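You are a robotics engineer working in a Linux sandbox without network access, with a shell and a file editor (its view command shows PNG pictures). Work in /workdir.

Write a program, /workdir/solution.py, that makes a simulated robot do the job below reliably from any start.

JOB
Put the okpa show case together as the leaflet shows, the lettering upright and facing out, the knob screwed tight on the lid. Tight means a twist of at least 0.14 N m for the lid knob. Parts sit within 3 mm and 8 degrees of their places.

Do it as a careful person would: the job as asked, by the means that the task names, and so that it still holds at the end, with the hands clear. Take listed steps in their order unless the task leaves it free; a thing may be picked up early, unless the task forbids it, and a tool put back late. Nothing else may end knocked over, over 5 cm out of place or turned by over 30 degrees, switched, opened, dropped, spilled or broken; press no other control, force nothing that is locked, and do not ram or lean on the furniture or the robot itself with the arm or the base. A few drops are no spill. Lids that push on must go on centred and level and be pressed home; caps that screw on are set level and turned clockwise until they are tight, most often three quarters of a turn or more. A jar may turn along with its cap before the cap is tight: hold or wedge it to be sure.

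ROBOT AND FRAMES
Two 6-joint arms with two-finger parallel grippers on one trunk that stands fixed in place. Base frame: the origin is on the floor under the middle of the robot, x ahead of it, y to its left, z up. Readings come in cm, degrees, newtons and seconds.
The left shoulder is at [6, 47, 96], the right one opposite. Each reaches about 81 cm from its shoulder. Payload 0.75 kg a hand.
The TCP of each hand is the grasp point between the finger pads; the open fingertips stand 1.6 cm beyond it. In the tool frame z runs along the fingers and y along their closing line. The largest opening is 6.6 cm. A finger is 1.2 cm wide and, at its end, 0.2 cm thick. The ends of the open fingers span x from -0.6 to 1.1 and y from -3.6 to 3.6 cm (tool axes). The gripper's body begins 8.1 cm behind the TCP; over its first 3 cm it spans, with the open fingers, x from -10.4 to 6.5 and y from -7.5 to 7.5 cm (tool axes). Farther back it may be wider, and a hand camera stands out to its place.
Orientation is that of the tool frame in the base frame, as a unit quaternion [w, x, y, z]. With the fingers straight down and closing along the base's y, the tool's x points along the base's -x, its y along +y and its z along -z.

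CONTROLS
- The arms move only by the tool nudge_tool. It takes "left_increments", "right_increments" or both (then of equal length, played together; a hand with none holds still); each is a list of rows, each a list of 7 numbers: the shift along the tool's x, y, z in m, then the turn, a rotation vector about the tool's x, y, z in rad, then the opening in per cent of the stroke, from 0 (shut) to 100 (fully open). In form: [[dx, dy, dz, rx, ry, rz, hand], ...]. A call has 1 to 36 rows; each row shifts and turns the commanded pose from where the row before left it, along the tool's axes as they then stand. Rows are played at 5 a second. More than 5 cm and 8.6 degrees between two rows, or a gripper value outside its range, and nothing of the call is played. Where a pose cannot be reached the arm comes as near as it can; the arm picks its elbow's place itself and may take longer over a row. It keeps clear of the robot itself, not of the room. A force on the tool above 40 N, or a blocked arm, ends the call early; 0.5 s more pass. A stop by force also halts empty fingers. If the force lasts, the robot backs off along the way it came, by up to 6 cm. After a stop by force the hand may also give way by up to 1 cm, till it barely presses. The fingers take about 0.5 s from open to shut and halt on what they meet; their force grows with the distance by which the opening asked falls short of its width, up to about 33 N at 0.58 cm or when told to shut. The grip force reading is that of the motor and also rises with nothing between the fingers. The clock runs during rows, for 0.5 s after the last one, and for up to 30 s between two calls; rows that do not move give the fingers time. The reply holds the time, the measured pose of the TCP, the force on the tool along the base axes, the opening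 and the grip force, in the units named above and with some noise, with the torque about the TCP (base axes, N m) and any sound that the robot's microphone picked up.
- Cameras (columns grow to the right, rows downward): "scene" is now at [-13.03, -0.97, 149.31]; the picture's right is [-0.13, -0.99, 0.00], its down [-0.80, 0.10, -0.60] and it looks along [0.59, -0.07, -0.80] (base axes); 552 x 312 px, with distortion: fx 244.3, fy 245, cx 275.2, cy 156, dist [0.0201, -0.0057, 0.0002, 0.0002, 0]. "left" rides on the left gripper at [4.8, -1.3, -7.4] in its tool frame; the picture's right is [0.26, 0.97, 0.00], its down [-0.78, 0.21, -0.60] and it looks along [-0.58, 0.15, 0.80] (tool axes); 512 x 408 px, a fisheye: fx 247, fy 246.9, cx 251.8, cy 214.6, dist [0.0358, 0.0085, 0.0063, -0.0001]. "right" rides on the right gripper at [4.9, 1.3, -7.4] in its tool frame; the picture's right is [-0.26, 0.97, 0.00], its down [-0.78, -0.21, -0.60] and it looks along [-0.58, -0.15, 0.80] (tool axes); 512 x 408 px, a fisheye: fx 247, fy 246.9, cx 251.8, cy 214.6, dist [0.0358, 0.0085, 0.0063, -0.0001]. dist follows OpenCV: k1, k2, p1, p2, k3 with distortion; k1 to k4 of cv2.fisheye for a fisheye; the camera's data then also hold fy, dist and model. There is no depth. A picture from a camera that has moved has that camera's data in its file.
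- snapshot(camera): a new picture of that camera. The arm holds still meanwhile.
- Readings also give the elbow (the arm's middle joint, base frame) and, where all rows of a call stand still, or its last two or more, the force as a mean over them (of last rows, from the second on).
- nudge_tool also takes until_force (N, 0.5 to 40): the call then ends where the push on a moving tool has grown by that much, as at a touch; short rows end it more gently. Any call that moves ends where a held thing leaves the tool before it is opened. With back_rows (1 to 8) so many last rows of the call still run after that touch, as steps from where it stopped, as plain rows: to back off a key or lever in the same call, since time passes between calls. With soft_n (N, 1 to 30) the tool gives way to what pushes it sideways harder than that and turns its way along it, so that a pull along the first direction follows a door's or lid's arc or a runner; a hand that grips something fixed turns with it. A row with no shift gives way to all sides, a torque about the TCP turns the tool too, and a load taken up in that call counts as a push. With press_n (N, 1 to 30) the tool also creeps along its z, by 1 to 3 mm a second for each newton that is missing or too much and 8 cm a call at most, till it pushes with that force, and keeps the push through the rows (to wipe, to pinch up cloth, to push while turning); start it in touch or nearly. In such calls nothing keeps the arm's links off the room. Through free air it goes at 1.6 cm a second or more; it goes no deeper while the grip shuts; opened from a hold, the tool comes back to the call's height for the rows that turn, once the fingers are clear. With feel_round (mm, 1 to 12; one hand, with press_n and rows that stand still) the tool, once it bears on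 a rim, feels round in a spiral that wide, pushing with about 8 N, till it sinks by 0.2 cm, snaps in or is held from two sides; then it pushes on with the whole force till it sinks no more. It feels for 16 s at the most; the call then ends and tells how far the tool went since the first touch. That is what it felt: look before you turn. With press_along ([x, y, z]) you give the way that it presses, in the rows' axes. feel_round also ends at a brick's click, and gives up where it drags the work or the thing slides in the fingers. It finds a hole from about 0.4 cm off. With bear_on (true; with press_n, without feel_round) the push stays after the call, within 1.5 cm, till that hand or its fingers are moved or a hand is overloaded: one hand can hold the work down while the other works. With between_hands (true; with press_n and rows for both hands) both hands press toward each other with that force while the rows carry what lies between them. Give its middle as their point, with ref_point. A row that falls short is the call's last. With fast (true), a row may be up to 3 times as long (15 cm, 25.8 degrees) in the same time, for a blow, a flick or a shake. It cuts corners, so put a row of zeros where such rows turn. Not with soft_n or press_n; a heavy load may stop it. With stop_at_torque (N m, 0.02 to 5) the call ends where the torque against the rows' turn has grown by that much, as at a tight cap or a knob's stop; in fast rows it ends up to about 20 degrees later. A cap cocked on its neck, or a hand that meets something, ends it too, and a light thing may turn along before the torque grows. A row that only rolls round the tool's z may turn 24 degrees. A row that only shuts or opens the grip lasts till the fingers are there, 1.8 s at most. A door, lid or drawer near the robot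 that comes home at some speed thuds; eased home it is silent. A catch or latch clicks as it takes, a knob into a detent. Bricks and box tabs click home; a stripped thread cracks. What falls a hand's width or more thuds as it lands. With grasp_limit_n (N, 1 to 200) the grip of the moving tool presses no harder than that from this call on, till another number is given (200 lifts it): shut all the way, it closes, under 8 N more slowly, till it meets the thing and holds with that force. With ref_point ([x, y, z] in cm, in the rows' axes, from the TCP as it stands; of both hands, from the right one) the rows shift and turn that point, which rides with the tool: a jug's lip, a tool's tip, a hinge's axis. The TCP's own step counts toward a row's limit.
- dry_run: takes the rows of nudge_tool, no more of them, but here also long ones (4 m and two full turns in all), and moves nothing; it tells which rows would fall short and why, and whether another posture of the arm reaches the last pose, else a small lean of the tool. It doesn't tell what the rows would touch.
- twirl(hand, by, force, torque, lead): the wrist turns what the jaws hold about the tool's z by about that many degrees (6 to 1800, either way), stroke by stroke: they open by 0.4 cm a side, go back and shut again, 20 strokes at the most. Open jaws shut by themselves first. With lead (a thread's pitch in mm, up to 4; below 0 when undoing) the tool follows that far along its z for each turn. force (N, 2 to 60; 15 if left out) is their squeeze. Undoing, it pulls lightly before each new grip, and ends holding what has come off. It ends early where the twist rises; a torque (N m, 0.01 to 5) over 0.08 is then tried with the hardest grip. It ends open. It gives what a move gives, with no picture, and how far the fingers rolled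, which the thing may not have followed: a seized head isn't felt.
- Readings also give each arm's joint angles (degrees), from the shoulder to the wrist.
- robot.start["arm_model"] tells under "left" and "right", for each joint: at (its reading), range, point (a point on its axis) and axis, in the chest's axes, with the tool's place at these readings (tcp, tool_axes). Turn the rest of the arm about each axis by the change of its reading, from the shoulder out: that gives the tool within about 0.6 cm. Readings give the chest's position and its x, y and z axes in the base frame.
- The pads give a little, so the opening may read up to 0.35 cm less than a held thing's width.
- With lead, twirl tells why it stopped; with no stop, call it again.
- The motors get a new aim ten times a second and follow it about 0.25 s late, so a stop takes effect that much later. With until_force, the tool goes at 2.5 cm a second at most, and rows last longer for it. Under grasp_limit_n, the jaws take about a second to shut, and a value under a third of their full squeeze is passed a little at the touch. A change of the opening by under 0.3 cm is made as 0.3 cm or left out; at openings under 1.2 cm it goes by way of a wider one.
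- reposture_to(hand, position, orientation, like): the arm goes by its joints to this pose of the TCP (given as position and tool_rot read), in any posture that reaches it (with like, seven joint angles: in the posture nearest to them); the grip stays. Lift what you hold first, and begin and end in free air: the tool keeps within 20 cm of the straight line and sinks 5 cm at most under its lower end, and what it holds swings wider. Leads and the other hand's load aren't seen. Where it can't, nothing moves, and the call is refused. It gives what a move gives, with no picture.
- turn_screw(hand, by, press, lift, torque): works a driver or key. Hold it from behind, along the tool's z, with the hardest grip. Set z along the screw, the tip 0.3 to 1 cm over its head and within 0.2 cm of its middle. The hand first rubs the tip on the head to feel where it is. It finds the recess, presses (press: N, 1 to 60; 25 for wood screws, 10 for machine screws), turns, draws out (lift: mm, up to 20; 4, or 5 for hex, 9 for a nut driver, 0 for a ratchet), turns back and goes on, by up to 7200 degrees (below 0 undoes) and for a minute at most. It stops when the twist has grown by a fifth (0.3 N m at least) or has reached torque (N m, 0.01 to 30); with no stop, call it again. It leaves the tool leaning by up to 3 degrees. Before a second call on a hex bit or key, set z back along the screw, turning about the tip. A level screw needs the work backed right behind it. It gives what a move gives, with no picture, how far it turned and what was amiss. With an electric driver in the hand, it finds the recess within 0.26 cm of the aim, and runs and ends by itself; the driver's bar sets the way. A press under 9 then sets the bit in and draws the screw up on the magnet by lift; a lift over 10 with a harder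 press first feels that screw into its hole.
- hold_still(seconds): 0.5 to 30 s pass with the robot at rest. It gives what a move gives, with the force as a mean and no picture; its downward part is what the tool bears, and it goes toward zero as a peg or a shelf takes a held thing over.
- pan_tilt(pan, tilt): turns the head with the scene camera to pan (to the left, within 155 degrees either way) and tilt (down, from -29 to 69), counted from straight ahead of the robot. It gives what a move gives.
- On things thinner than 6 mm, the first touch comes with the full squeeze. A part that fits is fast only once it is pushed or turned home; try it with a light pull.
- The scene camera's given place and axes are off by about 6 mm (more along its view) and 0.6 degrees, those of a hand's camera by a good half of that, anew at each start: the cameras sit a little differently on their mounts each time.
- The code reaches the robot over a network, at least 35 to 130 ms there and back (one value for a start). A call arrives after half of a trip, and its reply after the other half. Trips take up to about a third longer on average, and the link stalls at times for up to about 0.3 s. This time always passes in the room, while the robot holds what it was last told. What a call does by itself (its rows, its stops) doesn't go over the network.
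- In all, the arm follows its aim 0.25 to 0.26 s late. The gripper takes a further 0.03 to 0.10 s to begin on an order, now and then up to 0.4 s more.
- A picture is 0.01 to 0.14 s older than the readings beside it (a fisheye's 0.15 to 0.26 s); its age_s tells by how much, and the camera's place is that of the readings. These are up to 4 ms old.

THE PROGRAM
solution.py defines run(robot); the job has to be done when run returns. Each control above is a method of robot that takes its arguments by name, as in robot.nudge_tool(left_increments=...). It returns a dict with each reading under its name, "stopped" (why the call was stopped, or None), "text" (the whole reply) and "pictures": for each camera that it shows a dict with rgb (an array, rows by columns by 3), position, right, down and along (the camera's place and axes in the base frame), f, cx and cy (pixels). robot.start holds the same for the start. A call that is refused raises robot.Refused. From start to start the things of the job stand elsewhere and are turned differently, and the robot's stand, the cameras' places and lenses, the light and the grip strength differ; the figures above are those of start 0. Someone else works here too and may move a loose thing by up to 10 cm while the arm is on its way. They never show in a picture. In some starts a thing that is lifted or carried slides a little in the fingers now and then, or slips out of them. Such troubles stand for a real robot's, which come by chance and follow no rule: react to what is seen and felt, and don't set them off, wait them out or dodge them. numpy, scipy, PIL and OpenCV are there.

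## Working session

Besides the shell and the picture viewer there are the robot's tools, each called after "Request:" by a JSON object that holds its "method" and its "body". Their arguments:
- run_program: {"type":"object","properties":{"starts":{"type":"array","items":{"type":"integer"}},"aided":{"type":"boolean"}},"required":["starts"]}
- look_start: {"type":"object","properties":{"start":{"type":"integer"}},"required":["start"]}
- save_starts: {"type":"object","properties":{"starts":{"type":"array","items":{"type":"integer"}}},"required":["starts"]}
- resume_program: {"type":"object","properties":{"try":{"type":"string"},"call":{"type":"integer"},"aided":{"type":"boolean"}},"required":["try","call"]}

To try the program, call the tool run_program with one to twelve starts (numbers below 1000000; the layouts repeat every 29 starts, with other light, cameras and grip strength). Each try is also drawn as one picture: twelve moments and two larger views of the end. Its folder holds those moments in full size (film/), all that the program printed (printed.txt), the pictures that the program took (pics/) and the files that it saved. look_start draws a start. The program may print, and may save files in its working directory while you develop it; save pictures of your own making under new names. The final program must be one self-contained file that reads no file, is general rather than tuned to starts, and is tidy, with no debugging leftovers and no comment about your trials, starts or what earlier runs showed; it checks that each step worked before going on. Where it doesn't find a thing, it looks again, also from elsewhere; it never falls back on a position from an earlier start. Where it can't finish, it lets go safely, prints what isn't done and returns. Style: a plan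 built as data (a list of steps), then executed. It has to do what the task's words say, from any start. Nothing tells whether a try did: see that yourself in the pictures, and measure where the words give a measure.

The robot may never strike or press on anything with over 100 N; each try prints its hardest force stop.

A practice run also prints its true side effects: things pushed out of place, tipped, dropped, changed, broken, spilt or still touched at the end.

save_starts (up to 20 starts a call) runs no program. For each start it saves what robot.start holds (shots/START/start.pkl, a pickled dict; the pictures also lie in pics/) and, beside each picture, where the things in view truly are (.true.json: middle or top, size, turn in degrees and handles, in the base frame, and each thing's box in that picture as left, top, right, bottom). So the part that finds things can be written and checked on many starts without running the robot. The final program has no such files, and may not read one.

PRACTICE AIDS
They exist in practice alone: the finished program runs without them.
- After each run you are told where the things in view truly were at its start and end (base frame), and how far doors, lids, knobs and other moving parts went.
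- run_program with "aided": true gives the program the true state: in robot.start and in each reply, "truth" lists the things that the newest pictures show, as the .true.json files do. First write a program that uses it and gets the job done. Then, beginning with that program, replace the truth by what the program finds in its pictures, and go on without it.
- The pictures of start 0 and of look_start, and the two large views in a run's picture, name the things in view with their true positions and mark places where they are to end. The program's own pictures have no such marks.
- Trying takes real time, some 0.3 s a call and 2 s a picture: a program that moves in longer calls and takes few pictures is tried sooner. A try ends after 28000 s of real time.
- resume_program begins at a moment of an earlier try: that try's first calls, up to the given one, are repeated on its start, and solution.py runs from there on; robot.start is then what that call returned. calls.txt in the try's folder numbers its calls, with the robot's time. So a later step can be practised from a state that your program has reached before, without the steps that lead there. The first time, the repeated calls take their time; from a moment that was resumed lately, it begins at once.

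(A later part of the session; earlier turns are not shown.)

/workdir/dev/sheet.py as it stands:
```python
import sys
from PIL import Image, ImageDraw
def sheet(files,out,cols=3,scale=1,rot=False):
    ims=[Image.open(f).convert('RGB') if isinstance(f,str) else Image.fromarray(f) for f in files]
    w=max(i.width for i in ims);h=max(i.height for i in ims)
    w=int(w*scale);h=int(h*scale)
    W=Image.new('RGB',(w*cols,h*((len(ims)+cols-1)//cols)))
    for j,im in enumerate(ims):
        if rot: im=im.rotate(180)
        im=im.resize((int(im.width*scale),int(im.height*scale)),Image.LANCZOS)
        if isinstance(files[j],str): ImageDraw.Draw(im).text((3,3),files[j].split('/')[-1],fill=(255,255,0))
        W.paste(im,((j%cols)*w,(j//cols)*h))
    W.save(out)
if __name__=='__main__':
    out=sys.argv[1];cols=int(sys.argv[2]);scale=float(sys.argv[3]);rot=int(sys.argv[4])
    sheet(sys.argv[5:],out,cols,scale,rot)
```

```bash
cd /workdir && cat src/c9*.py
```

```text
# ----------------------------------------------------------------------------------------- handling

ASIDES = [(0, 0), (0, 0), (0, 0.15), (0, -0.15), (0.15, 0), (-0.15, 0), (0, 0)]
TIGHT = 0.25


class Assembler(Observer):
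    """The skills: fetching, handing over, setting in and screwing."""

    def holding(self, arm, part):
        return abs(arm.opening - part.kind.width + 0.08) < min(0.45, part.kind.width / 2)

    def approach(self, part, way):
        """Brings the open fingers round a part, looking as they near it; a pane shows only by what it stands in."""
        arm, expected = way.arm, part.pose
        arm.grip = 100 * part.kind.opening / STROKE
        for move, share in ((self.travel, 1), (self.glide, 0.4)):
            move(arm, way.tool(part.pose) @ exp(share * log(way.exit)))
            seen = self.regard(arm, part)
            if share == 1 and not (part.held or part in seen or (part.parent in seen and part not in self.posts)):
                self.miss(part)
            if np.any(np.greater(apart(expected, part.pose), (2, 15))):
                raise Trouble(f'the {part.name} is not placed as it seemed')
        for _ in range(4):
            distance, angle = apart(arm.pose, way.tool(part.pose))
            if distance < 0.2 and angle < 1.2:
                break
            self.glide(arm, way.tool(part.pose), 0.8)
        print('  at grasp', D6(way.tool(part.pose), arm.pose), S6(self.world.doubt(arm, part)))  # DEV

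    def grab(self, part, way):
        arm, kind = way.arm, part.kind
        self.approach(part, way)
        self.set_grip(arm, 0)
        if not self.holding(arm, part):
            self.release(arm, kind.opening, way.exit)
            if part.held:
                raise Trouble(f'the second hand did not get hold of the {part.name}')
            self.miss(part)
        self.world.attach(part, arm)
        self.world.loosen(part, seen_from(inv(part.local), spread(0.04, 0.5, 0.04, 3, 0.7, 3)))
        squared = np.diag([0, 0.03 ** -2, 0, np.radians(kind.give) ** -2, 0, np.radians(kind.give) ** -2])
        self.world.fuse(arm, part, way.grasp, squared)
        arm.held, part.gripped, part.alternatives = part, part.local, []

    def release(self, arm, width, way):
        self.set_grip(arm, width)
        arm.held = None
        self.glide(arm, arm.pose @ way)

    def recheck(self, arm, viewers, doubt=1.0):
        """Makes sure that the part is still in hand and measures anew how it sits there; returns what was seen."""
        part = arm.held
        if not self.holding(arm, part):
            raise Trouble(f'the {part.name} has slipped out')
        before = part.local  # DEV
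        self.world.loosen(part, seen_from(inv(part.local), spread(0.1, 0.01, 0.15, part.kind.give, 1.5, 0.3) * doubt ** 2))
        seen = [thing for viewer in viewers for thing in self.regard(viewer, part)]
        print('  in hand moved', D6(inv(before), inv(part.local)), S6(self.world.doubt(arm, part)), arm.opening)  # DEV
        return seen

    def as_planned(self, way):
        part = way.arm.held
        distance, angle = apart(way.grasp, inv(part.local))
        if distance > 0.9 or angle > 7:
            raise Trouble(f'the {part.name} has shifted in the fingers')

    def fetch(self, part, way):
        """Takes a part and lifts it clear; one that slides and stays in its stand is let go again."""
        arm, parent = way.arm, part.parent
        self.grab(part, way)
        start, local = part.pose, inv(parent.pose) @ part.pose
        if parent is self.table and not part.fallen:
            part.origin = parent, local
        self.glide(arm, raised(arm, shift(z=part.rise + 1) @ arm.pose, 2.5), 0.5)
        self.recheck(arm, [arm])
        lifted = (part.pose - start)[2, 3]
        if lifted < part.rise + 0.2:
            self.press(arm, shift(z=-lifted) @ arm.pose)
            self.world.put(part, parent, local, IN_STAND)
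            self.release(arm, part.kind.opening, way.exit)
            raise Trouble(f'the {part.name} did not come free')
        self.as_planned(way)

    def hand_over(self, move):
        part, giver, taker = move.part, move.pick.arm, move.place.arm
        self.travel(giver, move.relay @ inv(part.local))
        self.recheck(giver, [giver])
        if not self.behold(taker, part):
            self.behold(taker, part, anew=True)
        self.as_planned(move.pick)
        self.grab(part, replace(move.place, exit=PARTING))
        self.release(giver, part.kind.opening, PARTING)
        self.recheck(taker, self.arms)

    def bring(self, move):
        """Holds the part over its seat, with the other hand's camera on the spot."""
        part, arm, seat = move.part, move.place.arm, move.base.pose @ move.seat
        helper = self.other(arm)
        self.travel(arm, raised(arm, move.tool(move.depth + HOVER), 2.0))
        busy = [move.tool(height) @ way for height in (0, move.depth / 2, move.depth) for way in (np.eye(4), move.place.exit)]
        for anew in (False, True):
            self.watch(helper, apply(seat, part.kind.sights), seat[:3, :3] @ part.kind.face, anew, busy)
            seen = self.recheck(arm, (arm, helper), 2.0)
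            if part in seen and move.base in seen + [self.table]:
                break
        if move.base not in seen + [self.table]:
            self.miss(move.base)

    def enter(self, move, aside, strict):
        """Lines the part up while it comes down, then dips it; tells whether it went in or met the rim."""
        arm, depth = move.place.arm, move.depth
        helper, offset = self.other(arm), shift(*(move.base.pose @ move.seat)[:3, :2] @ np.array(aside))
        self.glide(arm, offset @ move.tool(depth + 1.0), 0.4)
        self.recheck(arm, (arm, helper), 0.7)
        self.as_planned(move.place)
        for height in (0.7, 0.5, 0.35, 0.3, 0.3):
            self.glide(arm, offset @ move.tool(depth + height), 0.3)
            self.regard(arm, move.part)
            print('   line', D6(move.base.pose @ move.seat, move.part.pose))  # DEV
            if height < 0.6 and move.beside(aside) < 0.12:
                break
        for dip, felt, seen in [(1.2, 0.25, 0.4 if strict else -1)] if depth < 1 else [(0.9, 0.25, 0.3), (1.8, 1.0, 0.8)]:
            self.press(arm, shift(z=depth - dip - move.height()) @ arm.pose if dip > 1.5 else offset @ move.tool(depth - dip), 0.3)
            print('  felt', D6(move.base.pose @ move.seat, move.part.pose), '%.2f' % (move.height() - depth), arm.force)  # DEV
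            if move.height() > depth - felt:
                return False
            self.world.loosen(arm, arm.stray / 4)
            self.recheck(arm, [helper], 1.5)
            print('  dip', D6(move.base.pose @ move.seat, move.part.pose), '%.2f %.2f' % (move.beside(), move.height() - depth), arm.force)  # DEV
            if move.height() > depth - seen:
                return False
        return True

    def lower(self, move):
        """Takes a part that has entered down to its seat; tells whether it got there."""
        arm, drop = move.place.arm, move.place.drop
        for height in [height for height in (10, 7.5, 5, 2.5) if drop < height < move.depth] + [drop - 0.7]:
            self.press(arm, move.tool(height), 0.6)
            print('  down', height, D6(move.base.pose @ move.seat, move.part.pose), arm.force)  # DEV
            if move.depth > 1 and move.height() > max(height, 0) + 0.9:
                return False
        return True

    def insert(self, move):
        arm = move.place.arm
        for attempt, aside in enumerate(ASIDES):
            if self.enter(move, aside, attempt < 2) and self.lower(move):
                return
            self.press(arm, shift(z=move.depth + 1.2 - move.clearance()) @ arm.pose, 0.6)
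        raise Trouble(f'the {move.part.name} does not go in')

    def confirm(self, move):
        """Looks whether a part that was let go sits in its seat."""
        part, arm = move.part, move.place.arm
        part.alternatives = [shift(z=height) for height in (0.8, 1.7, 2.7, 4) if height < move.depth + 0.5]
        seen = any([part in self.regard(viewer, part) for viewer in (self.other(arm), arm)])
        for viewer in (self.other(arm), arm):
            if not seen or move.astray() > 0.4:
                seen = self.behold(viewer, part, True) or seen
        print('  left', seen, D6(move.seat, part.local), S6(self.world.doubt(part, move.base)))  # DEV
        part.alternatives, part.fallen, part.rise = [], False, max(move.depth - move.clearance(), 0.5)
        if not seen:
            self.lose(part)
            raise Trouble(f'the {part.name} is not to be seen in its place')
        if move.astray() > (0.7 if part in self.panes else 0.45):
            raise Trouble(f'the {part.name} does not sit right')

    def carry_out(self, move):
        part, arm = move.part, move.place.arm
        print(describe(move))  # DEV
        if not part.held:
            part.tried[move.pick.grasp.tobytes()] += 0.5
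            self.fetch(part, move.pick)
        if move.relay is not None:
            self.hand_over(move)
        self.bring(move)
        try:
            self.insert(move)
            self.press(arm, arm.pose)
        except Trouble:
            self.take(self.link.hold_still(seconds=1))
            if self.holding(arm, part):
                raise
        self.world.put(part, move.base, move.seat, spread(0.12, 0.12, 0.3, 1.2, 1.2, 1.5))
        self.release(arm, part.kind.opening, move.place.exit)
        self.confirm(move)

    def set_back(self, part):
        """Returns the part in hand to where it was taken from."""
        parent, local = part.origin
        move = self.transfer(part, parent, [local @ turn('z', angle) for angle in ((0, 90, 180, 270) if part in self.posts else (0,))],
                             part.kind.stand_depth)
        if move is None:
            raise Trouble(f'no way to set the {part.name} back')
        self.carry_out(move)

    def choose(self, parts, base, seats):
        """The handiest transfer of one of these parts; a fallen post may go in with either end first."""
        options = []
        for part in parts:
            for local in [part.local] + [part.local @ POST_FLIP] * (part.fallen and not part.held):
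                before, part.local = part.local, local
                options.append((self.transfer(part, base, seats, part.kind.seat_depth), local))
                part.local = before
        move, local = min((option for option in options if option[0]), key=lambda option: option[0].cost, default=(None, None))
        if move is not None and move.part.fallen and not move.part.held:
            self.world.put(move.part, move.part.parent, local, spread(0.2, 0.2, 0.3, 1, 1, 1))
        return move

    def fit(self, parts, base, places, turns):
        """Builds one of these parts into the free place that is farthest from where they are kept."""
        loose = [part for part in parts if part.seat is None]
        if base in self.wanted or not any(part.held for part in loose):
            self.survey()
        self.require(base, *loose)
        loose = [part for part in loose if part.held or part.parent is base] or loose
        for part in [part for part in loose if part.alternatives]:
            self.examine(part)
        free = [place for place in places if all(part.seat is None or part.parent is not base or apart(place, part.seat)[0] > 1 for part in self.parts)]
        keeper = shoulder(1 if parts is self.posts else -1)
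        place = max(free, key=lambda place: np.linalg.norm((base.pose @ place)[:3, 3] - keeper))
        move = self.choose(loose, base, [place @ turn('z', angle) for angle in turns])
        if move is None:
            if loose[0].held:
                self.set_back(loose[0])
            raise Trouble(f'no way to bring the {loose[0].name} to its place')
        self.carry_out(move)
        self.build_in(move)

    def build_in(self, move):
        part = move.part
        part.seat = move.seat
        self.patterns.pop(part, None)
        if part in self.posts + self.panes:
            self.world.put(part, move.base, move.seat, np.zeros((6, 6)))
        else:
            self.world.put(part, move.base, move.seat, spread(0.1, 0.1, 0.03, 0.1, 0.1, 0.5))
            self.patterns.pop(self.plinth, None)
        if part in self.posts:
            self.plinth.shape = replace(self.plinth.shape, edges=self.plinth.shape.edges + [edge.moved(move.seat) for edge in part.shape.edges])

    def tighten(self):
        """Twirls the knob until the wrist meets the tight torque twice in a row."""
        knob, stops = self.knob, 0
        ways = self.holds(knob.kind, upright(knob.kind.grasps), knob.pose, 0, self.space([knob])).values()
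        if not ways:
            raise Trouble('the knob is out of reach from above')
        way = min(ways, key=lambda way: way.cost + abs(way.arm.posture(way.tool(knob.pose))[5] - 20 * way.arm.side) / 100)
        for _ in range(12):
            self.approach(knob, way)
            reply = self.take(self.link.twirl(hand=way.arm.name, by=450, torque=TIGHT, lead=1.0))
            print('twirl', reply['stopped'], reply.get('fingers rolled'), reply.get('strokes'), tr(self.link, knob))  # DEV
            way.arm.anchor()
            self.release(way.arm, STROKE, way.exit)
            self.world.loosen(knob, spread(0.02, 0.02, 0.12, 0, 0, 0))
            self.world.loosen(self.plinth, spread(0.2, 0.2, 0, 0, 0, 2))
            self.regard(way.arm, knob)
            print('screwed', P6(knob.local), P6(self.plinth.pose))  # DEV
            stops = stops + 1 if 'torque asked for' in (reply['stopped'] or '') else 0
            if stops == 2:
                return
        raise Trouble('the knob does not get tight')

    def socket_grips(self):
        """For each arm a tool pose, in the plinth's frame, with the shut fingers' tip at the mouth of a socket."""
        space, options = self.space([self.plinth]), {}
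        for arm, corner in itertools.product(self.arms, CORNERS):
            mouth = self.plinth.pose @ shift(*SOCKET_AT * corner, PLINTH_TOP)
            toward = heading(pose(np.c_[mouth[:3, 3] - shoulder(arm.side), Y, Z]))
            for tilt, swing in itertools.product(range(10, 41, 5), (0, -20, 20)):
                tool = shift(*mouth[:3, 3]) @ pointing(toward + swing, tilt) @ shift(-0.35, 0, -1.56)
                postures = [arm.posture(shift(z=height) @ tool) for height in (-1, 5)]
                cost = strain(arm, postures).max() + (tilt / 25) ** 2 + abs(swing) / 100
                if stretch(shift(z=5) @ tool, arm.side) < REACH and space.room(arm, postures, 0).min() > 0:
                    options.setdefault(arm, []).append((cost, corner, tool))
        pairs = sorted(itertools.product(*[options.get(arm, []) for arm in self.arms]), key=lambda pair: pair[0][0] + pair[1][0])
        for (_, corner, left), (_, other, right) in pairs:
            coming = [self.right.posture(shift(z=height) @ right) for height in (0, 5)]
            if corner != other and Space(arm_boxes(self.left, self.left.posture(left))).room(self.right, coming, 0).min() > 1.5:
                return {self.left: inv(self.plinth.pose) @ left, self.right: inv(self.plinth.pose) @ right}
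        raise Trouble('the plinth is out of reach')

    def draw_plinth(self):
        """Slides the plinth, with a fingertip of each hand in a socket, to where both arms reach all of its seats."""
        if self.wanted:
            self.survey()
        plinth, goal = self.plinth, self.goal_for_plinth(self.front)
        if np.all(np.less(apart(plinth.pose, goal), (1.5, 4))):
            return
        grips = self.socket_grips()
        for arm, grip in grips.items():
            arm.grip = 0.0
            (self.travel if arm is self.left else self.drive)(arm, shift(z=5) @ plinth.pose @ grip)
            for height in (1.5, 0.6):
                if plinth not in self.regard(arm):
                    self.miss(plinth)
                self.glide(arm, shift(z=height) @ plinth.pose @ grip, 0.6)
        for arm, grip in grips.items():
            self.press(arm, plinth.pose @ grip @ shift(z=1.1))
        tips = {arm: apply(inv(plinth.pose) @ arm.pose, [0.35, 0, 1.56]) for arm in grips}
        print('  tips', *tips.values())  # DEV
        if max(tip[2] for tip in tips.values()) > PLINTH_TOP - 0.25:
            raise Trouble('a fingertip is not in its socket')
        self.play({arm: arm.aims([arm.posture(shift(*apply(at, tip) - apply(plinth.pose, tip)) @ arm.pose)
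                                  for at in between(plinth.pose, goal, 0.8, 2)]) for arm, tip in tips.items()})
        self.world.put(plinth, self.table, inv(self.table.pose) @ goal, RESTING)
        self.follow({arm: arm.line(shift(z=4) @ arm.pose @ shift(z=-2)) for arm in grips})
        if not any([plinth in self.regard(arm) for arm in grips]):
            self.miss(plinth)
        print('plinth', P6(goal), P6(plinth.pose))  # DEV
        if not np.all(np.less(apart(plinth.pose, goal), (2, 6))):
            raise Trouble('the plinth did not follow the fingers')

    def lose(self, part):
        part.parent, part.local, part.lost, part.rise = self.table, np.eye(4), True, part.kind.stand_depth
        self.wanted.add(part)

    def recover(self):
        """After a trouble: notes what has been dropped, and draws empty hands back from what they are close to."""
        self.take(self.link.hold_still(seconds=1))
        for arm in self.arms:
            self.world.loosen(arm, arm.stray)
            if arm.held and not self.holding(arm, arm.held):
                self.lose(arm.held)
                arm.held = None
            if arm.held is None and self.space().room(arm, [arm.joints], arm.opening)[0] < 1:
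                self.press(arm, raised(arm, arm.pose @ shift(z=-3), 3), 0.8)

    def withdraw(self):
        """Lets go of what is in hand, back in its stand or else set down, and takes the hands clear."""
        for arm in self.arms:
            if arm.held:
                with contextlib.suppress(Trouble):
                    self.set_back(arm.held)
        for arm in self.arms:
            if arm.held:
                part = arm.held
                self.press(arm, shift(z=-self.space([part]).drop(apply(part.pose, part.shape.points()))) @ arm.pose, 0.8)
                self.world.attach(part, self.table)
                self.release(arm, part.kind.opening, PARTING)
        for arm in self.arms:
            self.park(arm)


# ----------------------------------------------------------------------------------------- the plan

@dataclass
class Step:
    task: str
    action: callable
    arguments: tuple = ()
    attempts: int = 9


def plan(job):
    plinth, either_way = job.plinth, (0, 180)
    return [Step('find the parts', job.scout, attempts=3),
            Step('draw the plinth within reach', job.draw_plinth, attempts=4),
            *[Step(f'stand post {n} in the plinth', job.fit, (job.posts, plinth, POST_SEATS, (0,))) for n in (1, 2, 3, 4)],
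            *[Step(f'slide in short pane {n}', job.fit, (job.short_panes, plinth, SHORT_SEATS, either_way)) for n in (1, 2)],
            Step('slide in the plain long pane', job.fit, ([job.plain], plinth, LONG_SEATS, either_way)),
            Step('slide in the lettered pane, lettering outward', job.fit, ([job.lettered], plinth, LONG_SEATS, (0,))),
            Step('set the top frame on the posts', job.fit, ([job.frame], plinth, [FRAME_SEAT], either_way)),
            Step('lay the lid in the frame', job.fit, ([job.lid], job.frame, [LID_SEAT], either_way)),
            Step('set the knob on the stud', job.fit, ([job.knob], job.lid, [KNOB_SEAT], range(0, 360, 72))),
            Step('screw the knob tight', job.tighten, attempts=3)]


def execute(job, step):
    """Tries a step until its own checks pass; tells whether they did."""
    for _ in range(step.attempts):
        try:
            step.action(*step.arguments)
            done(job, step)  # DEV
            return True
        except (Trouble, job.link.Refused) as trouble:
            print(f'{step.task}: {trouble}')
            troubled(job, step, trouble)  # DEV
            job.recover()
    return False


def run(robot):
    job = Assembler(robot)
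    steps = plan(job)
    while steps and execute(job, steps[0]):
        steps.pop(0)
    try:
        job.withdraw()
    except (Trouble, robot.Refused) as trouble:
        print(f'take the hands clear: {trouble}')
    print('Not done: ' + '; '.join(step.task for step in steps) if steps else 'The show case is together.')
```

```bash
cd /workdir && cat dev/common.py dev/tail.py dev/tb.sh dev/lv.py dev/calls.py dev/tru.py; ls dev; ls runs/017_start0
```

```text
def truths(o):
    out=[]
    for t in o.get('truth') or []:
        if 'size' in t and not any(u['name']==t['name'] and u['centre']==t['centre'] for u in out): out.append(t)
    return out
def aided_things(r):
    w=r.world;T=truths(r.link.start);table=Thing(w,'table',None,shift(0,0,74),spread(.001,.001,.05,.01,.01,.01))
    out={}
    def add(n,t,sh,yaw=0): out[n]=Thing(w,n,table,flat(*t['centre'][:2],t['foot_top_z'][0]-74,t['yaw']+yaw),spread(.05,.05,.05,.05,.05,.4),sh)
    g=lambda n:[t for t in T if t['name']==n]
    for n,k,sh in(('plinth','show case plinth',plinth_shape()),('frame','top frame',frame_shape()),('lid','show case lid',lid_shape()),('knob','lid knob',knob_shape()),('front','lettered pane',pane_shape(LONG_PANE)),('back','long plain pane',pane_shape(LONG_PANE))):
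        if g(k): add(n,g(k)[0],sh)
    for i,t in enumerate(sorted(g('corner post'),key=lambda t:t['centre'][1])): add(f'post{i}',t,post_shape())
    for i,t in enumerate(sorted(g('short pane'),key=lambda t:t['centre'][0])): add(f'short{i}',t,pane_shape(SHORT_PANE))
    out['table']=table
    return out
def jgo(r,arm,*tools):
    for t in tools: assert stretch(t,arm.side)<59.8,(stretch(t,arm.side),P6(t))
    r.follow({arm:paced([inverse(arm.read,arm.side)]+[arm.posture(t) for t in tools],arm.side)})
def at(x,y,z,az=0,tilt=0,roll=0): return shift(x,y,z)@pointing(az,tilt,roll)
def settle(r,arm,goal,n=3,tol=.12):
    for i in range(n):
        d=D6(goal,arm.pose)
        if np.linalg.norm(d[:3])<tol and np.linalg.norm(d[3:])<.6: break
        r.glide(arm,goal,.7)
    print('  settle',arm.name,i,D6(goal,arm.pose))
def r2(d): d=np.radians(d);return np.array([[np.cos(d),-np.sin(d)],[np.sin(d),np.cos(d)]])
def aided_init(j,T,tight=False):
    g=lambda n:[t for t in T if t['name']==n];w=j.world;cov=spread(.1,.1,.02,.03,.03,.6)
    ps=sorted(g('corner post'),key=lambda t:t['centre'][1]);ya=ps[0]['yaw']
    L=np.mean([p['centre'][:2] for p in ps],0)-r2(ya)@[12.55,1.5];w.put(j.boards[0],j.table,flat(*L,0,ya),cov)
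    p=g('lettered pane')[0];yb=p['yaw']+90;R=np.array(p['centre'][:2])-r2(yb)@[3.6,0];w.put(j.boards[1],j.table,flat(*R,0,yb),cov)
    for n,x in(('show case plinth',j.plinth),('top frame',j.frame),('show case lid',j.lid),('lid knob',j.knob)):
        t=g(n)[0];w.put(x,j.table,flat(*t['centre'][:2],t['foot_top_z'][0]-74,t['yaw']),cov)
    w.put(j.leaflet,j.table,flat((L[0]+R[0])/2+21,(L[1]+R[1])/2,0,0),cov)
def describe(t):
    if t is None: return 'NONE'
    def gs(h):
        g=h.grasp;return '%s tilt %.0f%s at %s c%.1f%s'%(h.arm.name[0],np.degrees(np.arccos(-g[2,2].clip(-1,1))),'^' if g[2,0]>.01 else '',np.round(g[:3,3],1),h.cost,' drop %.0f'%h.drop if h.drop else '')
    return '%-13s cost %.1f seat %s | '%(t.part.name,t.cost,np.round(t.seat[:2,3],1))+gs(t.pick)+(' c%.1f d%.0f'%(t.place.cost,t.place.drop) if t.relay is None else ' => '+gs(t.place)+' via %s'%np.round(P6(t.relay)[[0,1,5]]))
def tr(link,part):
    T=[u for u in truths(link.last) if part.name.split()[-1] in u['name'] and 'board' not in u['name']]
    T=sorted(T,key=lambda u:np.linalg.norm(np.array(u['centre'][:2])-part.pose[:2,3]))[:1]
    return [{k:v for k,v in u.items() if k not in('box','size')} for u in T]
def errs(j,T):
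    out='';g=lambda n:[t for t in T if t['name']==n]
    for x,n,dy in((j.boards[0],'post board',90),(j.boards[1],'pane board',90),(j.plinth,'show case plinth',0),(j.frame,'top frame',0),(j.lid,'show case lid',0),(j.knob,'lid knob',None)):
        if not x.present: out+=' %s:LOST'%n.split()[-1][:3];continue
        if not g(n): continue
        t=g(n)[0];d=np.linalg.norm(x.pose[:2,3]-t['centre'][:2]);a=0 if dy is None else wrap(heading(x.pose)-t['yaw']-dy,180)
        out+=' %s %.1f,%.0f%s'%(n.replace('show case ','')[:3],d,a,' BAD' if d>2.5 or abs(a)>6 else '')
    return out


# ---- development harness
import pickle, time, os, traceback
np.set_printoptions(precision=2, suppress=True, linewidth=190)
class Logged:
    def __init__(s, r):
        s.r = r; s.start = r.start; s.Refused = r.Refused; s.log = [('start', {}, r.start)]; s.truth = {}; s.note(r.start)
    def note(s, o):
        s.last = o
        for t in o.get('truth') or []: pass
    def __getattr__(s, n):
        def f(**k):
            o = getattr(s.r, n)(**k); s.log.append((n, k, o)); s.note(o)
            odd = [l for l in o['text'].split('\n') if not l.startswith(('t:', 'left_', 'right_', 'chest', 'head')) and 'allow a turn' not in l]
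            if odd and n != 'snapshot' and VERBOSE: print('  !!', len(s.log) - 1, n, o['stopped'], odd)
            return o
        return f
VERBOSE = True
SEEN = []
def _seen(self, picture, camera, thing, result):
    n = len(LINK.log) - 1
    if result is None:
        SEEN.append((n, camera.name, thing.name, None, None, False)); return
    SEEN.append((n, camera.name, thing.name, picture.project(apply(inv(result.camera), result.probe.point)), result.found, result.good))
    if VERBOSE > 1 or not result.good: print('   see', n, camera.name[0], thing.name, '%.2f %d' % (result.share, result.found.sum()), result.good)
def _jumped(self, camera, thing, jump, best):
    print('   wide', len(LINK.log) - 1, camera.name[0], thing.name, 'same' if jump is thing.local else 'JUMP', '%.2f' % best.share, D6(thing.pose, camera.pose @ inv(best.camera)))
World.seen, World.jumped = _seen, _jumped
def P6(m):
    return np.r_[m[:3, 3], Rotation.from_matrix(m[:3, :3]).as_euler('ZYX', degrees=True)[::-1]]
def D6(a, b):
    c = log(inv(a) @ b); return np.r_[c[:3], np.degrees(c[3:])]
def S6(c):
    return np.sqrt(np.diag(c)) * [1, 1, 1, 57.3, 57.3, 57.3]
import builtins
_F = []
def print(*a, **k):
    if _F: builtins.print(*a, file=_F[0], flush=True)
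    else: builtins.print(*a, **k)
_run = run
def run(robot):
    global LINK
    _F.append(open('dev.txt', 'w'))
    LINK = Logged(robot)
    try: globals().get('main', _run)(LINK)
    except Exception as e: print(traceback.format_exc()); builtins.print(len(LINK.log) - 1, repr(e)[:150])
    finally: pickle.dump(dict(log=LINK.log, seen=SEEN), open('log.pkl', 'wb'))
def done(job, step):
    print('DONE', len(LINK.log) - 1, step.task, 'cpu %.0f' % time.process_time())
    for p in job.parts:
        if p.seat is not None and not hasattr(p, 'told'): p.told = 1; print('  truth', tr(LINK, p), P6(p.pose))
    checkpoint(job)
def troubled(job, step, trouble):
    print('TROUBLE', len(LINK.log) - 1, [f.name for f in traceback.extract_tb(trouble.__traceback__)][1:])
    builtins.print(len(LINK.log) - 1, step.task[:22], '-', str(trouble)[:70])
    checkpoint(job)

import sys, io, types
class _U(pickle.Unpickler):
    def find_class(s, m, n): return globals()[n] if m == 'sol' else super().find_class(m, n)
def checkpoint(j):
    mod = sys.modules.setdefault('sol', types.ModuleType('sol'))
    for n, c in list(globals().items()):
        if isinstance(c, type) and c.__module__ in (__name__, 'sol'): c.__module__ = 'sol'; setattr(mod, n, c)
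    link, j.link = j.link, None
    n = len(link.log) - 1 + getattr(j, 'base_call', 0)
    pickle.dump(j, open(f'state{n}.pkl', 'wb')); j.link = link
    pass
def restore(link, blob, n):
    import base64, zlib
    j = _U(io.BytesIO(zlib.decompress(base64.b85decode(blob)))).load(); j.link = link; j.base_call = n
    return j
#!/bin/bash
# tb.sh RUN START CALL [before] [after]: lines of dev.txt round a trouble
f=$(ls -d runs/$(printf %03d $1)_start$2)/dev.txt
grep -B${4:-14} -A${5:-0} "^TROUBLE $3 " $f | cut -c1-165
"""lv.py RUN cols scale [-o] call[:x0,y0,x1,y1] ...  (hand pictures turned by 180)"""
import sys,pickle,cv2,numpy as np; sys.path.insert(0,'/workdir/dev')
from sheet import sheet
import glob
run=sys.argv[1]
if not run.startswith('runs'): run=glob.glob(f'/workdir/runs/{int(run):03d}_*')[0]
D=pickle.load(open(run+'/log.pkl','rb'));log=D['log']
args=sys.argv[4:];ov='-o' in args;args=[a for a in args if a!='-o']
if not args: print([(i,k['camera'][0]) for i,(n,k,o) in enumerate(log) if n=='snapshot']);sys.exit()
ims=[];sc=float(sys.argv[3])
for a in args:
    i,_,box=a.partition(':');i=int(i);n,k,o=log[i];cam=k['camera'];im=o['pictures'][cam]['rgb'].copy();H,W=im.shape[:2]
    if cam!='scene': im=im[::-1,::-1].copy()
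    x0,y0,x1,y1=map(int,box.split(',')) if box else (0,0,W,H)
    s=sc if not box else sc*512/(x1-x0)
    im=cv2.resize(im[y0:y1,x0:x1],None,fx=s,fy=s,interpolation=cv2.INTER_CUBIC if s>1 else cv2.INTER_AREA)
    if ov:
        for m,c,t,uv,f,good in D['seen']:
            if m==i and uv is not None:
                if cam!='scene': uv=np.array([W-1,H-1])-uv
                for u,g in zip((uv-[x0,y0]+.5)*s-.5,f): cv2.circle(im,(int(u[0]+.5),int(u[1]+.5)),1,((0,255,0) if good else (255,255,0)) if g else (255,0,0),-1)
    cv2.putText(im,f'{i}{cam[0]}',(3,14),0,.5,(255,255,0));ims.append(im)
sheet(ims,'/workdir/pics/a.png',int(sys.argv[2]),1)
import sys,pickle,glob,numpy as np
run=glob.glob(f'/workdir/runs/{int(sys.argv[1]):03d}_*{sys.argv[2]}')[0];log=pickle.load(open(run+'/log.pkl','rb'))['log']
for i in range(int(sys.argv[3]),min(int(sys.argv[4])+1,len(log))):
    n,k,o=log[i]
    if n=='snapshot': print(i,'snap',k['camera']);continue
    s=f"{i} {n[:6]} t{o['t']:.0f} "
    for a in('left','right'):
        m=len(k.get(a+'_increments',[]))
        if m or k.get('hand')==a: s+=f"{a[0]}{m} p{np.round(o[a+'_position'],1).tolist()} f{o[a+'_contact_force']} tq{o[a+'_ft_torque']} o{o[a+'_opening']} g{o[a+'_gripper_force']} "
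    print(s,[l[:150] for l in o['text'].split('\n') if not l.startswith(('t:','left_','right_','chest','head')) and 'allow a turn' not in l] or '')
"""tru.py RUN start from to name..."""
import sys,pickle,glob
log=pickle.load(open(glob.glob(f'/workdir/runs/{int(sys.argv[1]):03d}_start{sys.argv[2]}')[0]+'/log.pkl','rb'))['log']
last=None
for i in range(int(sys.argv[3]),min(int(sys.argv[4])+1,len(log))):
    n,k,o=log[i]
    if n!='snapshot': continue
    T=[];[T.append(t) for t in o.get('truth') or [] if 'size' in t and any(a in t['name'] for a in sys.argv[5:]) and not any(u['centre']==t['centre'] for u in T)]
    s=' | '.join(f"{t['name'].split()[-1][:3]} {t['centre']} {t['yaw']:.0f} {t['tilt']}" for t in sorted(T,key=lambda t:(t['name'],round(t['centre'][0]/3),t['centre'][1])))
    if s!=last: print(i,s)
    last=s
a1.py
a10.py
a2.py
a3.py
a4.py
a5.py
a6.py
a7.py
a8.py
a9.py
b1.py
b2.py
b3.py
b4.py
b5.py
b6.py
b7.py
b8.py
b9.py
c1.py
c2.py
c3.py
c4.py
c5.py
c6.py
c7.py
calls.py
common.py
d1.py
d2.py
d3.py
e1.py
e2.py
e3.py
e4.py
f1.py
f2.py
f3.py
f4.py
f5.py
g1.py
h1.py
h2.py
h3.py
h4.py
h5.py
i1.py
i2.py
i3.py
j1.py
j2.py
j3.py
j4.py
j5.py
j6.py
j7.py
j8.py
j9.py
k1.py
k2.py
k3.py
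k4.py
k5.py
layouts.py
ls.py
lv.py
moved.py
off.py
plot.py
rec.py
replay.py
sheet.py
tail.py
tb.sh
tru.py
tw.py
v0.py
v1.py
x1.py
x2.py
x3.py
x_base.py
calls.txt
dev.txt
film
film.png
log.pkl
pics
printed.txt
solution.py
state13.pkl
state131.pkl
state164.pkl
state216.pkl
state253.pkl
state267.pkl
state280.pkl
state29.pkl
state294.pkl
state306.pkl
state318.pkl
state331.pkl
state343.pkl
state356.pkl
state368.pkl
state63.pkl
state97.pkl
```

```bash
cd /workdir && dev/tb.sh 17 0 267 40 10 | cut -c1-220
```

```text
  dip [-0.03  0.01 11.56 -0.09 -0.04 -0.77] 0.11 -1.93 [ 0.5 -0.6  1. ]
  down 10 [ 0.09 -0.06  9.96  0.12  0.16 -0.28] [0.8 0.4 0.7]
  down 7.5 [-0.04  0.07  7.44  0.06  0.08 -0.12] [ 1.1 -0.4  1.3]
  down 5 [ 0.08 -0.02  4.97  0.05  0.01 -0.16] [0.1 0.1 0.2]
  down 2.5 [-0.02  0.06  2.35  0.13 -0.07 -0.07] [1.2 0.6 1.3]
  down -0.7 [ 0.16 -0.09 -0.03 -0.18 -0.52 -0.32] [-3.6  1.4 11.3]
   wide 215 r top frame same 0.96 [-0.01  0.16 -0.06 -0.1   0.09  0.06]
  left True [ 0.   -0.   -0.05  0.07 -0.35  0.2 ] [0.12 0.12 0.11 1.15 0.59 1.37]
DONE 216 slide in short pane 1 cpu 90
  truth [{'name': 'short pane', 'centre': [38.8, 14.9, 82.9], 'yaw': -2.0, 'tilt': 0, 'foot_top_z': [76.6, 89.2]}] [38.51 15.28 76.68 -0.01  0.08 -1.69]
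short pane    cost 0.8 seat [-11.5   0. ] | r tilt 0 at [ 0.   0.  10.4] c0.5 c0.0 d0
  at grasp [-0.01 -0.05 -0.09  0.37 -0.13  0.33] [0.24 0.12 0.09 0.52 0.09 0.49]
  in hand moved [ 0.05 -0.    0.01 -0.   -0.01  0.  ] [0.19 0.03 0.17 0.7  1.66 0.58] 0.2
  in hand moved [ 0.09 -0.01  0.   -0.57 -0.23  0.24] [0.05 0.04 0.07 0.64 0.24 0.44] 0.2
  in hand moved [ 0.   -0.01 -0.03  0.02  0.04  0.03] [0.05 0.04 0.06 0.48 0.22 0.39] 0.2
   line [-0.02  0.03 13.93  0.07 -0.06 -0.04]
   wide 239 r lid same 0.74 [ 0.22 -0.01 -0.17 -0.12  0.1  -0.02]
   line [-0.08 -0.04 14.33 -0.14 -0.18 -0.1 ]
  felt [-0.02  0.08 12.74  0.03 -0.25 -0.04] -0.73 [ 4.1  6.5 -0.4]
  in hand moved [-0.01 -0.    0.    0.46  0.08 -0.15] [0.12 0.04 0.12 0.66 0.32 0.44] 0.2
  dip [ 0.02 -0.1  12.73 -0.49 -0.14 -0.39] 0.15 -0.75 [ 4.1  6.5 -0.4]
  felt [ 0.14 -0.08 11.93 -0.47 -0.4  -0.36] -1.52 [ 3.8  4.5 -0.3]
  in hand moved [ 0.02 -0.   -0.01  0.13  0.15 -0.03] [0.15 0.04 0.15 0.75 0.36 0.49] 0.2
  dip [ 0.09 -0.11 11.91 -0.61 -0.23 -0.41] 0.16 -1.56 [ 3.8  4.5 -0.3]
  down 10 [-0.08  0.13 10.05  0.27  0.15  0.28] [ 3.7  4.8 -0.3]
  down 7.5 [ 0.07  0.09  7.35 -0.04 -0.07  0.05] [0.9 1.3 0.1]
  down 5 [ 0.04  0.14  4.83 -0.04  0.07  0.13] [0.6 1.4 1.1]
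  down 2.5 [ 0.03  0.12  2.62  0.08 -0.03  0.08] [-0.1  0.4  1.2]
  down -0.7 [ 0.06  0.25 -0.02  0.3  -0.14  0.04] [-1.1 -1.  11.4]
   wide 253 r lid same 0.70 [ 0.15  0.   -0.32 -0.21  0.27  0.13]
  left True [ 0.    0.   -0.04 -0.07  0.39  0.28] [0.12 0.12 0.12 1.12 0.67 1.32]
DONE 253 slide in short pane 2 cpu 100
  truth [{'name': 'short pane', 'centre': [37.9, -7.9, 82.9], 'yaw': -2.0, 'tilt': 0, 'foot_top_z': [76.6, 89.2]}] [37.87 -7.69 76.63 -0.02  0.1  -1.75]
plain pane    cost 3.5 seat [ 0. -8.] | r tilt 30^ at [ 4.5  0.  10.4] c1.3 c0.2 d0
   wide 259 r lid same 0.92 [-0.23 -0.08 -0.08  0.36 -0.05 -0.04]
  at grasp [ 0.05  0.06  0.09 -0.17 -0.03  0.02] [0.21 0.12 0.14 0.49 0.12 0.51]
   wide 266 r plinth same 0.86 [ 0.09 -0.06 -0.02  0.02  0.01  0.21]
  in hand moved [ 0.01  0.   -0.01 -0.    0.02 -0.  ] [0.18 0.03 0.19 0.7  1.66 0.58] 0.22
  !! 267 nudge_tool stopped in row 15 (right hand): the held thing left the tool; the commanded pose is now the measured one ['heard: thud', 'stopped in row 15 (righ
slide in the plain long pane: the arm stopped on its way: stopped in row 15 (right hand): the held thing left the tool; the commanded pose is now the measured one
TROUBLE 267 ['fit', 'carry_out', 'bring', 'travel', 'drive', 'follow']
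plain pane    cost 3.6 seat [ 0. -8.] | r tilt 30^ at [4.5 0.  9.6] c1.5 c0.4 d0
  at grasp [-0.04 -0.09  0.    0.42  0.01  0.02] [0.24 0.26 0.14 1.33 1.01 1.84]
slide in the plain long pane: the pane board is not where it was
TROUBLE 280 ['fit', 'carry_out', 'fetch', 'grab', 'miss']
  locate pane board [ 47.7 -30.    0.    0.    0.    6.5] 1.17
plain pane    cost 3.5 seat [ 0. -8.] | r tilt 40^ at [1.5 0.  9.6] c1.2 c0.9 d2
  at grasp [-0.03  0.01 -0.01 -0.25 -0.17 -0.04] [0.24 0.21 0.19 1.51 1.01 1.7 ]
slide in the plain long pane: the pane board is not where it was
TROUBLE 294 ['fit', 'carry_out', 'fetch', 'grab', 'miss']
  locate pane board [ 47.7 -30.    0.    0.    0.    6.5] 1.17
```

```bash
cd /workdir && export OMP_NUM_THREADS=1; cat dev/off.py; python3 dev/calls.py 17 start0 255 272; python3 dev/lv.py runs/017_start0 3 1; python3 dev/tru.py 17 0 250 300 "plain"; cat runs/017_start0/printed.txt | tail -20
```

```text
"""offline helpers: exec the development build and walk a log"""
import glob,pickle,sys,os
os.chdir('/workdir');sys.path.insert(0,'/workdir/dev')
_src=''.join(open(f).read() for f in sorted(glob.glob('src/c*.py'))+['dev/common.py','dev/tail.py'])
open('/tmp/lib.py','w').write(_src);sys.path.insert(0,'/tmp')
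import lib
from lib import *
from builtins import print
from sheet import sheet
def load(run):
    return pickle.load(open(glob.glob(f'/workdir/runs/{int(run):03d}_*')[0]+'/log.pkl','rb'))['log']
class Fake:
    Refused=Exception
    def __init__(s,start): s.start=start;s.log=[0]
def offline(log):
    lib.LINK=Fake(log[0][2]);lib.VERBOSE=0;World.seen=World.jumped=lambda *a:None
    return Robot(lib.LINK)
def overlay(pic,C,shape,solids=(),scale=2,box=None,col=(0,255,0),img=None,spacing=3):
    if img is None: img=cv2.resize(pic.rgb.astype(np.uint8),None,fx=scale,fy=scale,interpolation=cv2.INTER_CUBIC)
    p=probes(shape,C,pic,solids,spacing)
    if p is not None:
        for u in (pic.project(apply(inv(C),p.point))+.5)*scale-.5: cv2.circle(img,(int(u[0]+.5),int(u[1]+.5)),0 if scale<3 else 1,col,-1)
    return img
def dims(make,d,views,its=8,sd=.15,verbose=True):
    """views: (picture, C, cov, other solids)"""
    d=np.array(d,float);d0=d.copy()
    for it in range(its):
        H=np.eye(len(d))/sd**2;g=-(d-d0)/sd**2;sh=make(d);st=[];out=[]
        for pic,C,cov,sol in views:
            so=sol+[box_planes(*b) for b in sh.screens]
            m=match(pic,sh,C,cov,so)
            if m is None or m.found.sum()<10: out.append(None);continue
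            out.append(m);p=m.probe;px,n,offs,G,L=scan(pic,m.camera,p,3);e,q=nearest_edges(offs,G,L)
            t=np.array([np.linalg.norm(x-sh.edges[k].start)/np.linalg.norm(sh.edges[k].end-sh.edges[k].start) for x,k in zip(p.point,p.edge)])
            def pr(s,x):
                P=np.array([s.edges[k].start*(1-u)+s.edges[k].end*u for k,u in zip(p.edge,t)]);return (pic.project(apply(inv(m.camera@exp(x)),P))*n).sum(1)
            b=pr(sh,np.zeros(6));Jd=np.array([pr(make(d+1e-4*v),np.zeros(6))-b for v in np.eye(len(d))]).T/1e-4;Jc=np.array([pr(sh,1e-5*v)-b for v in np.eye(6)]).T/1e-5
            w=np.minimum(1,8/np.bincount(p.edge)[p.edge])*q**2/(1+(e/(1.5 if it<3 else .7))**2)**2/.3**2;pri=np.linalg.inv(cov)
            Hc=Jc.T@(Jc*w[:,None])+pri;Xc=Jc.T@(Jd*w[:,None])
            H+=Jd.T@(Jd*w[:,None])-Xc.T@np.linalg.solve(Hc,Xc);g+=Jd.T@(w*e)-Xc.T@np.linalg.solve(Hc,Jc.T@(w*e)-pri@log(inv(C)@m.camera))
            st.append((m.share,np.sqrt(np.mean(e[m.found]**2))))
        d=d+np.linalg.solve(H,g)
        if verbose and it in(0,its-2,its-1): print(np.round(d,3).tolist(),np.mean(st,0),len(st))
    print(' sd',np.round(np.sqrt(np.diag(np.linalg.inv(H))),3).tolist());return d,out

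_logs={}
def state(run,n):
    """job, and the log of that run"""
    import io
    j=lib._U(open(f'/workdir/runs/{run}/state{n}.pkl','rb')).load()
    if run not in _logs: _logs[run]=pickle.load(open(f'/workdir/runs/{run}/log.pkl','rb'))['log']
    lib.LINK=j.link=Fake(_logs[run][0][2]);return j,_logs[run]
def picture_at(log,n):
    while log[n][0]!='snapshot': n-=1
    c=log[n][1]['camera'];return Picture(log[n][2]['pictures'][c]),c
255 nudge_ t470 r25 p[29.6, -40.3, 105.7] f[2.6, 0.0, 0.7] tq[-0.03, -0.03, 0.03] o1.91 g0.0  
256 snap scene
257 snap scene
258 nudge_ t477 r19 p[62.2, -31.9, 90.9] f[-6.9, -1.2, 0.1] tq[0.01, -0.01, 0.01] o1.91 g0.1  
259 snap right
260 nudge_ t479 r5 p[62.8, -32.5, 87.5] f[0.8, -0.5, 1.6] tq[-0.04, 0.03, -0.01] o1.91 g0.2  
261 snap right
262 nudge_ t480 r4 p[62.8, -33.1, 85.6] f[0.5, 0.4, 1.7] tq[-0.06, 0.05, 0.01] o1.91 g0.1  
263 nudge_ t482 r2 p[62.9, -33.1, 85.4] f[7.6, 0.3, -1.5] tq[-0.06, -0.01, -0.02] o1.91 g0.0  
264 nudge_ t483 r2 p[62.9, -33.1, 85.4] f[4.6, 2.3, -0.5] tq[-0.03, 0.07, -0.04] o0.22 g33.1  
265 nudge_ t486 r13 p[62.8, -33.2, 90.9] f[0.7, 0.3, -2.0] tq[-0.03, -0.07, 0.02] o0.22 g32.8  
266 snap right
267 nudge_ t490 r27 p[52.8, -5.6, 103.3] f[1.1, -0.1, -1.9] tq[-0.02, -0.02, 0.01] o0.0 g25.7  ['heard: thud', 'stopped in row 15 (right hand): the held thing left the tool; the commanded pose is now the measured one']
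268 hold_s t492  
269 nudge_ t496 r20 p[29.7, -40.3, 105.7] f[2.1, 0.7, 1.4] tq[0.02, -0.02, -0.02] o0.0 g25.4  
270 snap scene
271 snap scene
272 nudge_ t502 r19 p[62.4, -32.5, 92.2] f[-6.0, -0.7, -0.6] tq[-0.02, -0.03, 0.0] o1.91 g0.0  
[(5, 's'), (6, 's'), (7, 's'), (8, 'l'), (10, 'l'), (11, 'r'), (13, 'r'), (15, 'l'), (17, 'l'), (20, 'r'), (22, 'r'), (28, 'l'), (29, 'r'), (32, 's'), (33, 's'), (35, 'l'), (37, 'l'), (41, 'l'), (45, 'l'), (46, 'r'), (48, 'l'), (49, 'r'), (51, 'l'), (53, 'l'), (55, 'r'), (57, 'r'), (62, 'r'), (63, 'l'), (66, 's'), (67, 's'), (69, 'l'), (71, 'l'), (75, 'l'), (79, 'l'), (80, 'r'), (82, 'l'), (83, 'r'), (85, 'l'), (87, 'l'), (89, 'r'), (91, 'r'), (96, 'r'), (97, 'l'), (100, 's'), (101, 's'), (103, 'l'), (105, 'l'), (110, 'l'), (113, 'l'), (114, 'r'), (116, 'l'), (117, 'r'), (119, 'l'), (121, 'l'), (123, 'r'), (125, 'r'), (130, 'r'), (131, 'l'), (134, 's'), (135, 's'), (137, 'l'), (139, 'l'), (143, 'l'), (146, 'l'), (147, 'r'), (149, 'l'), (150, 'r'), (152, 'l'), (154, 'l'), (156, 'r'), (158, 'r'), (163, 'r'), (164, 'l'), (167, 's'), (168, 's'), (170, 'r'), (172, 'r'), (176, 'r'), (178, 'r'), (180, 'l'), (182, 'l'), (184, 'l'), (189, 'l'), (190, 'r'), (194, 'l'), (195, 'r'), (197, 'l'), (198, 'r'), (200, 'l'), (202, 'l'), (204, 'r'), (206, 'r'), (215, 'r'), (216, 'l'), (219, 's'), (220, 's'), (222, 'r'), (224, 'r'), (228, 'r'), (231, 'r'), (232, 'l'), (234, 'r'), (235, 'l'), (237, 'r'), (239, 'r'), (241, 'l'), (243, 'l'), (252, 'l'), (253, 'r'), (256, 's'), (257, 's'), (259, 'r'), (261, 'r'), (266, 'r'), (270, 's'), (271, 's'), (273, 'r'), (275, 'r'), (283, 's'), (284, 's'), (286, 'r'), (288, 'r'), (297, 's'), (298, 's'), (300, 'r'), (302, 'r'), (309, 's'), (310, 's'), (312, 'r'), (314, 'r'), (322, 's'), (323, 's'), (325, 'r'), (327, 'r'),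 (334, 's'), (335, 's'), (337, 'r'), (339, 'r'), (346, 's'), (347, 's'), (349, 'r'), (351, 'r'), (359, 's'), (360, 's'), (362, 'r'), (364, 'r')]
252 pan [62.7, -28.6, 81.2] -83 0
266 pan [62.4, -28.6, 86.8] -83 3
270 pan [51.6, 1.6, 75.9] -79 78
267 slide in the plain lon - the arm stopped on its way: stopped in row 15 (right hand): the held t
280 slide in the plain lon - the pane board is not where it was
294 slide in the plain lon - the pane board is not where it was
306 slide in the plain lon - the pane board is not where it was
318 slide in the plain lon - the pane board is not where it was
331 slide in the plain lon - the pane board is not where it was
343 slide in the plain lon - the pane board is not where it was
356 slide in the plain lon - the pane board is not where it was
368 slide in the plain lon - the pane board is not where it was
```

```bash
cd /workdir && export OMP_NUM_THREADS=1; python3 dev/lv.py runs/017_start0 2 1.5 256:150,60,450,260 270:150,60,450,260 266 273
```

```text
(no output)
```

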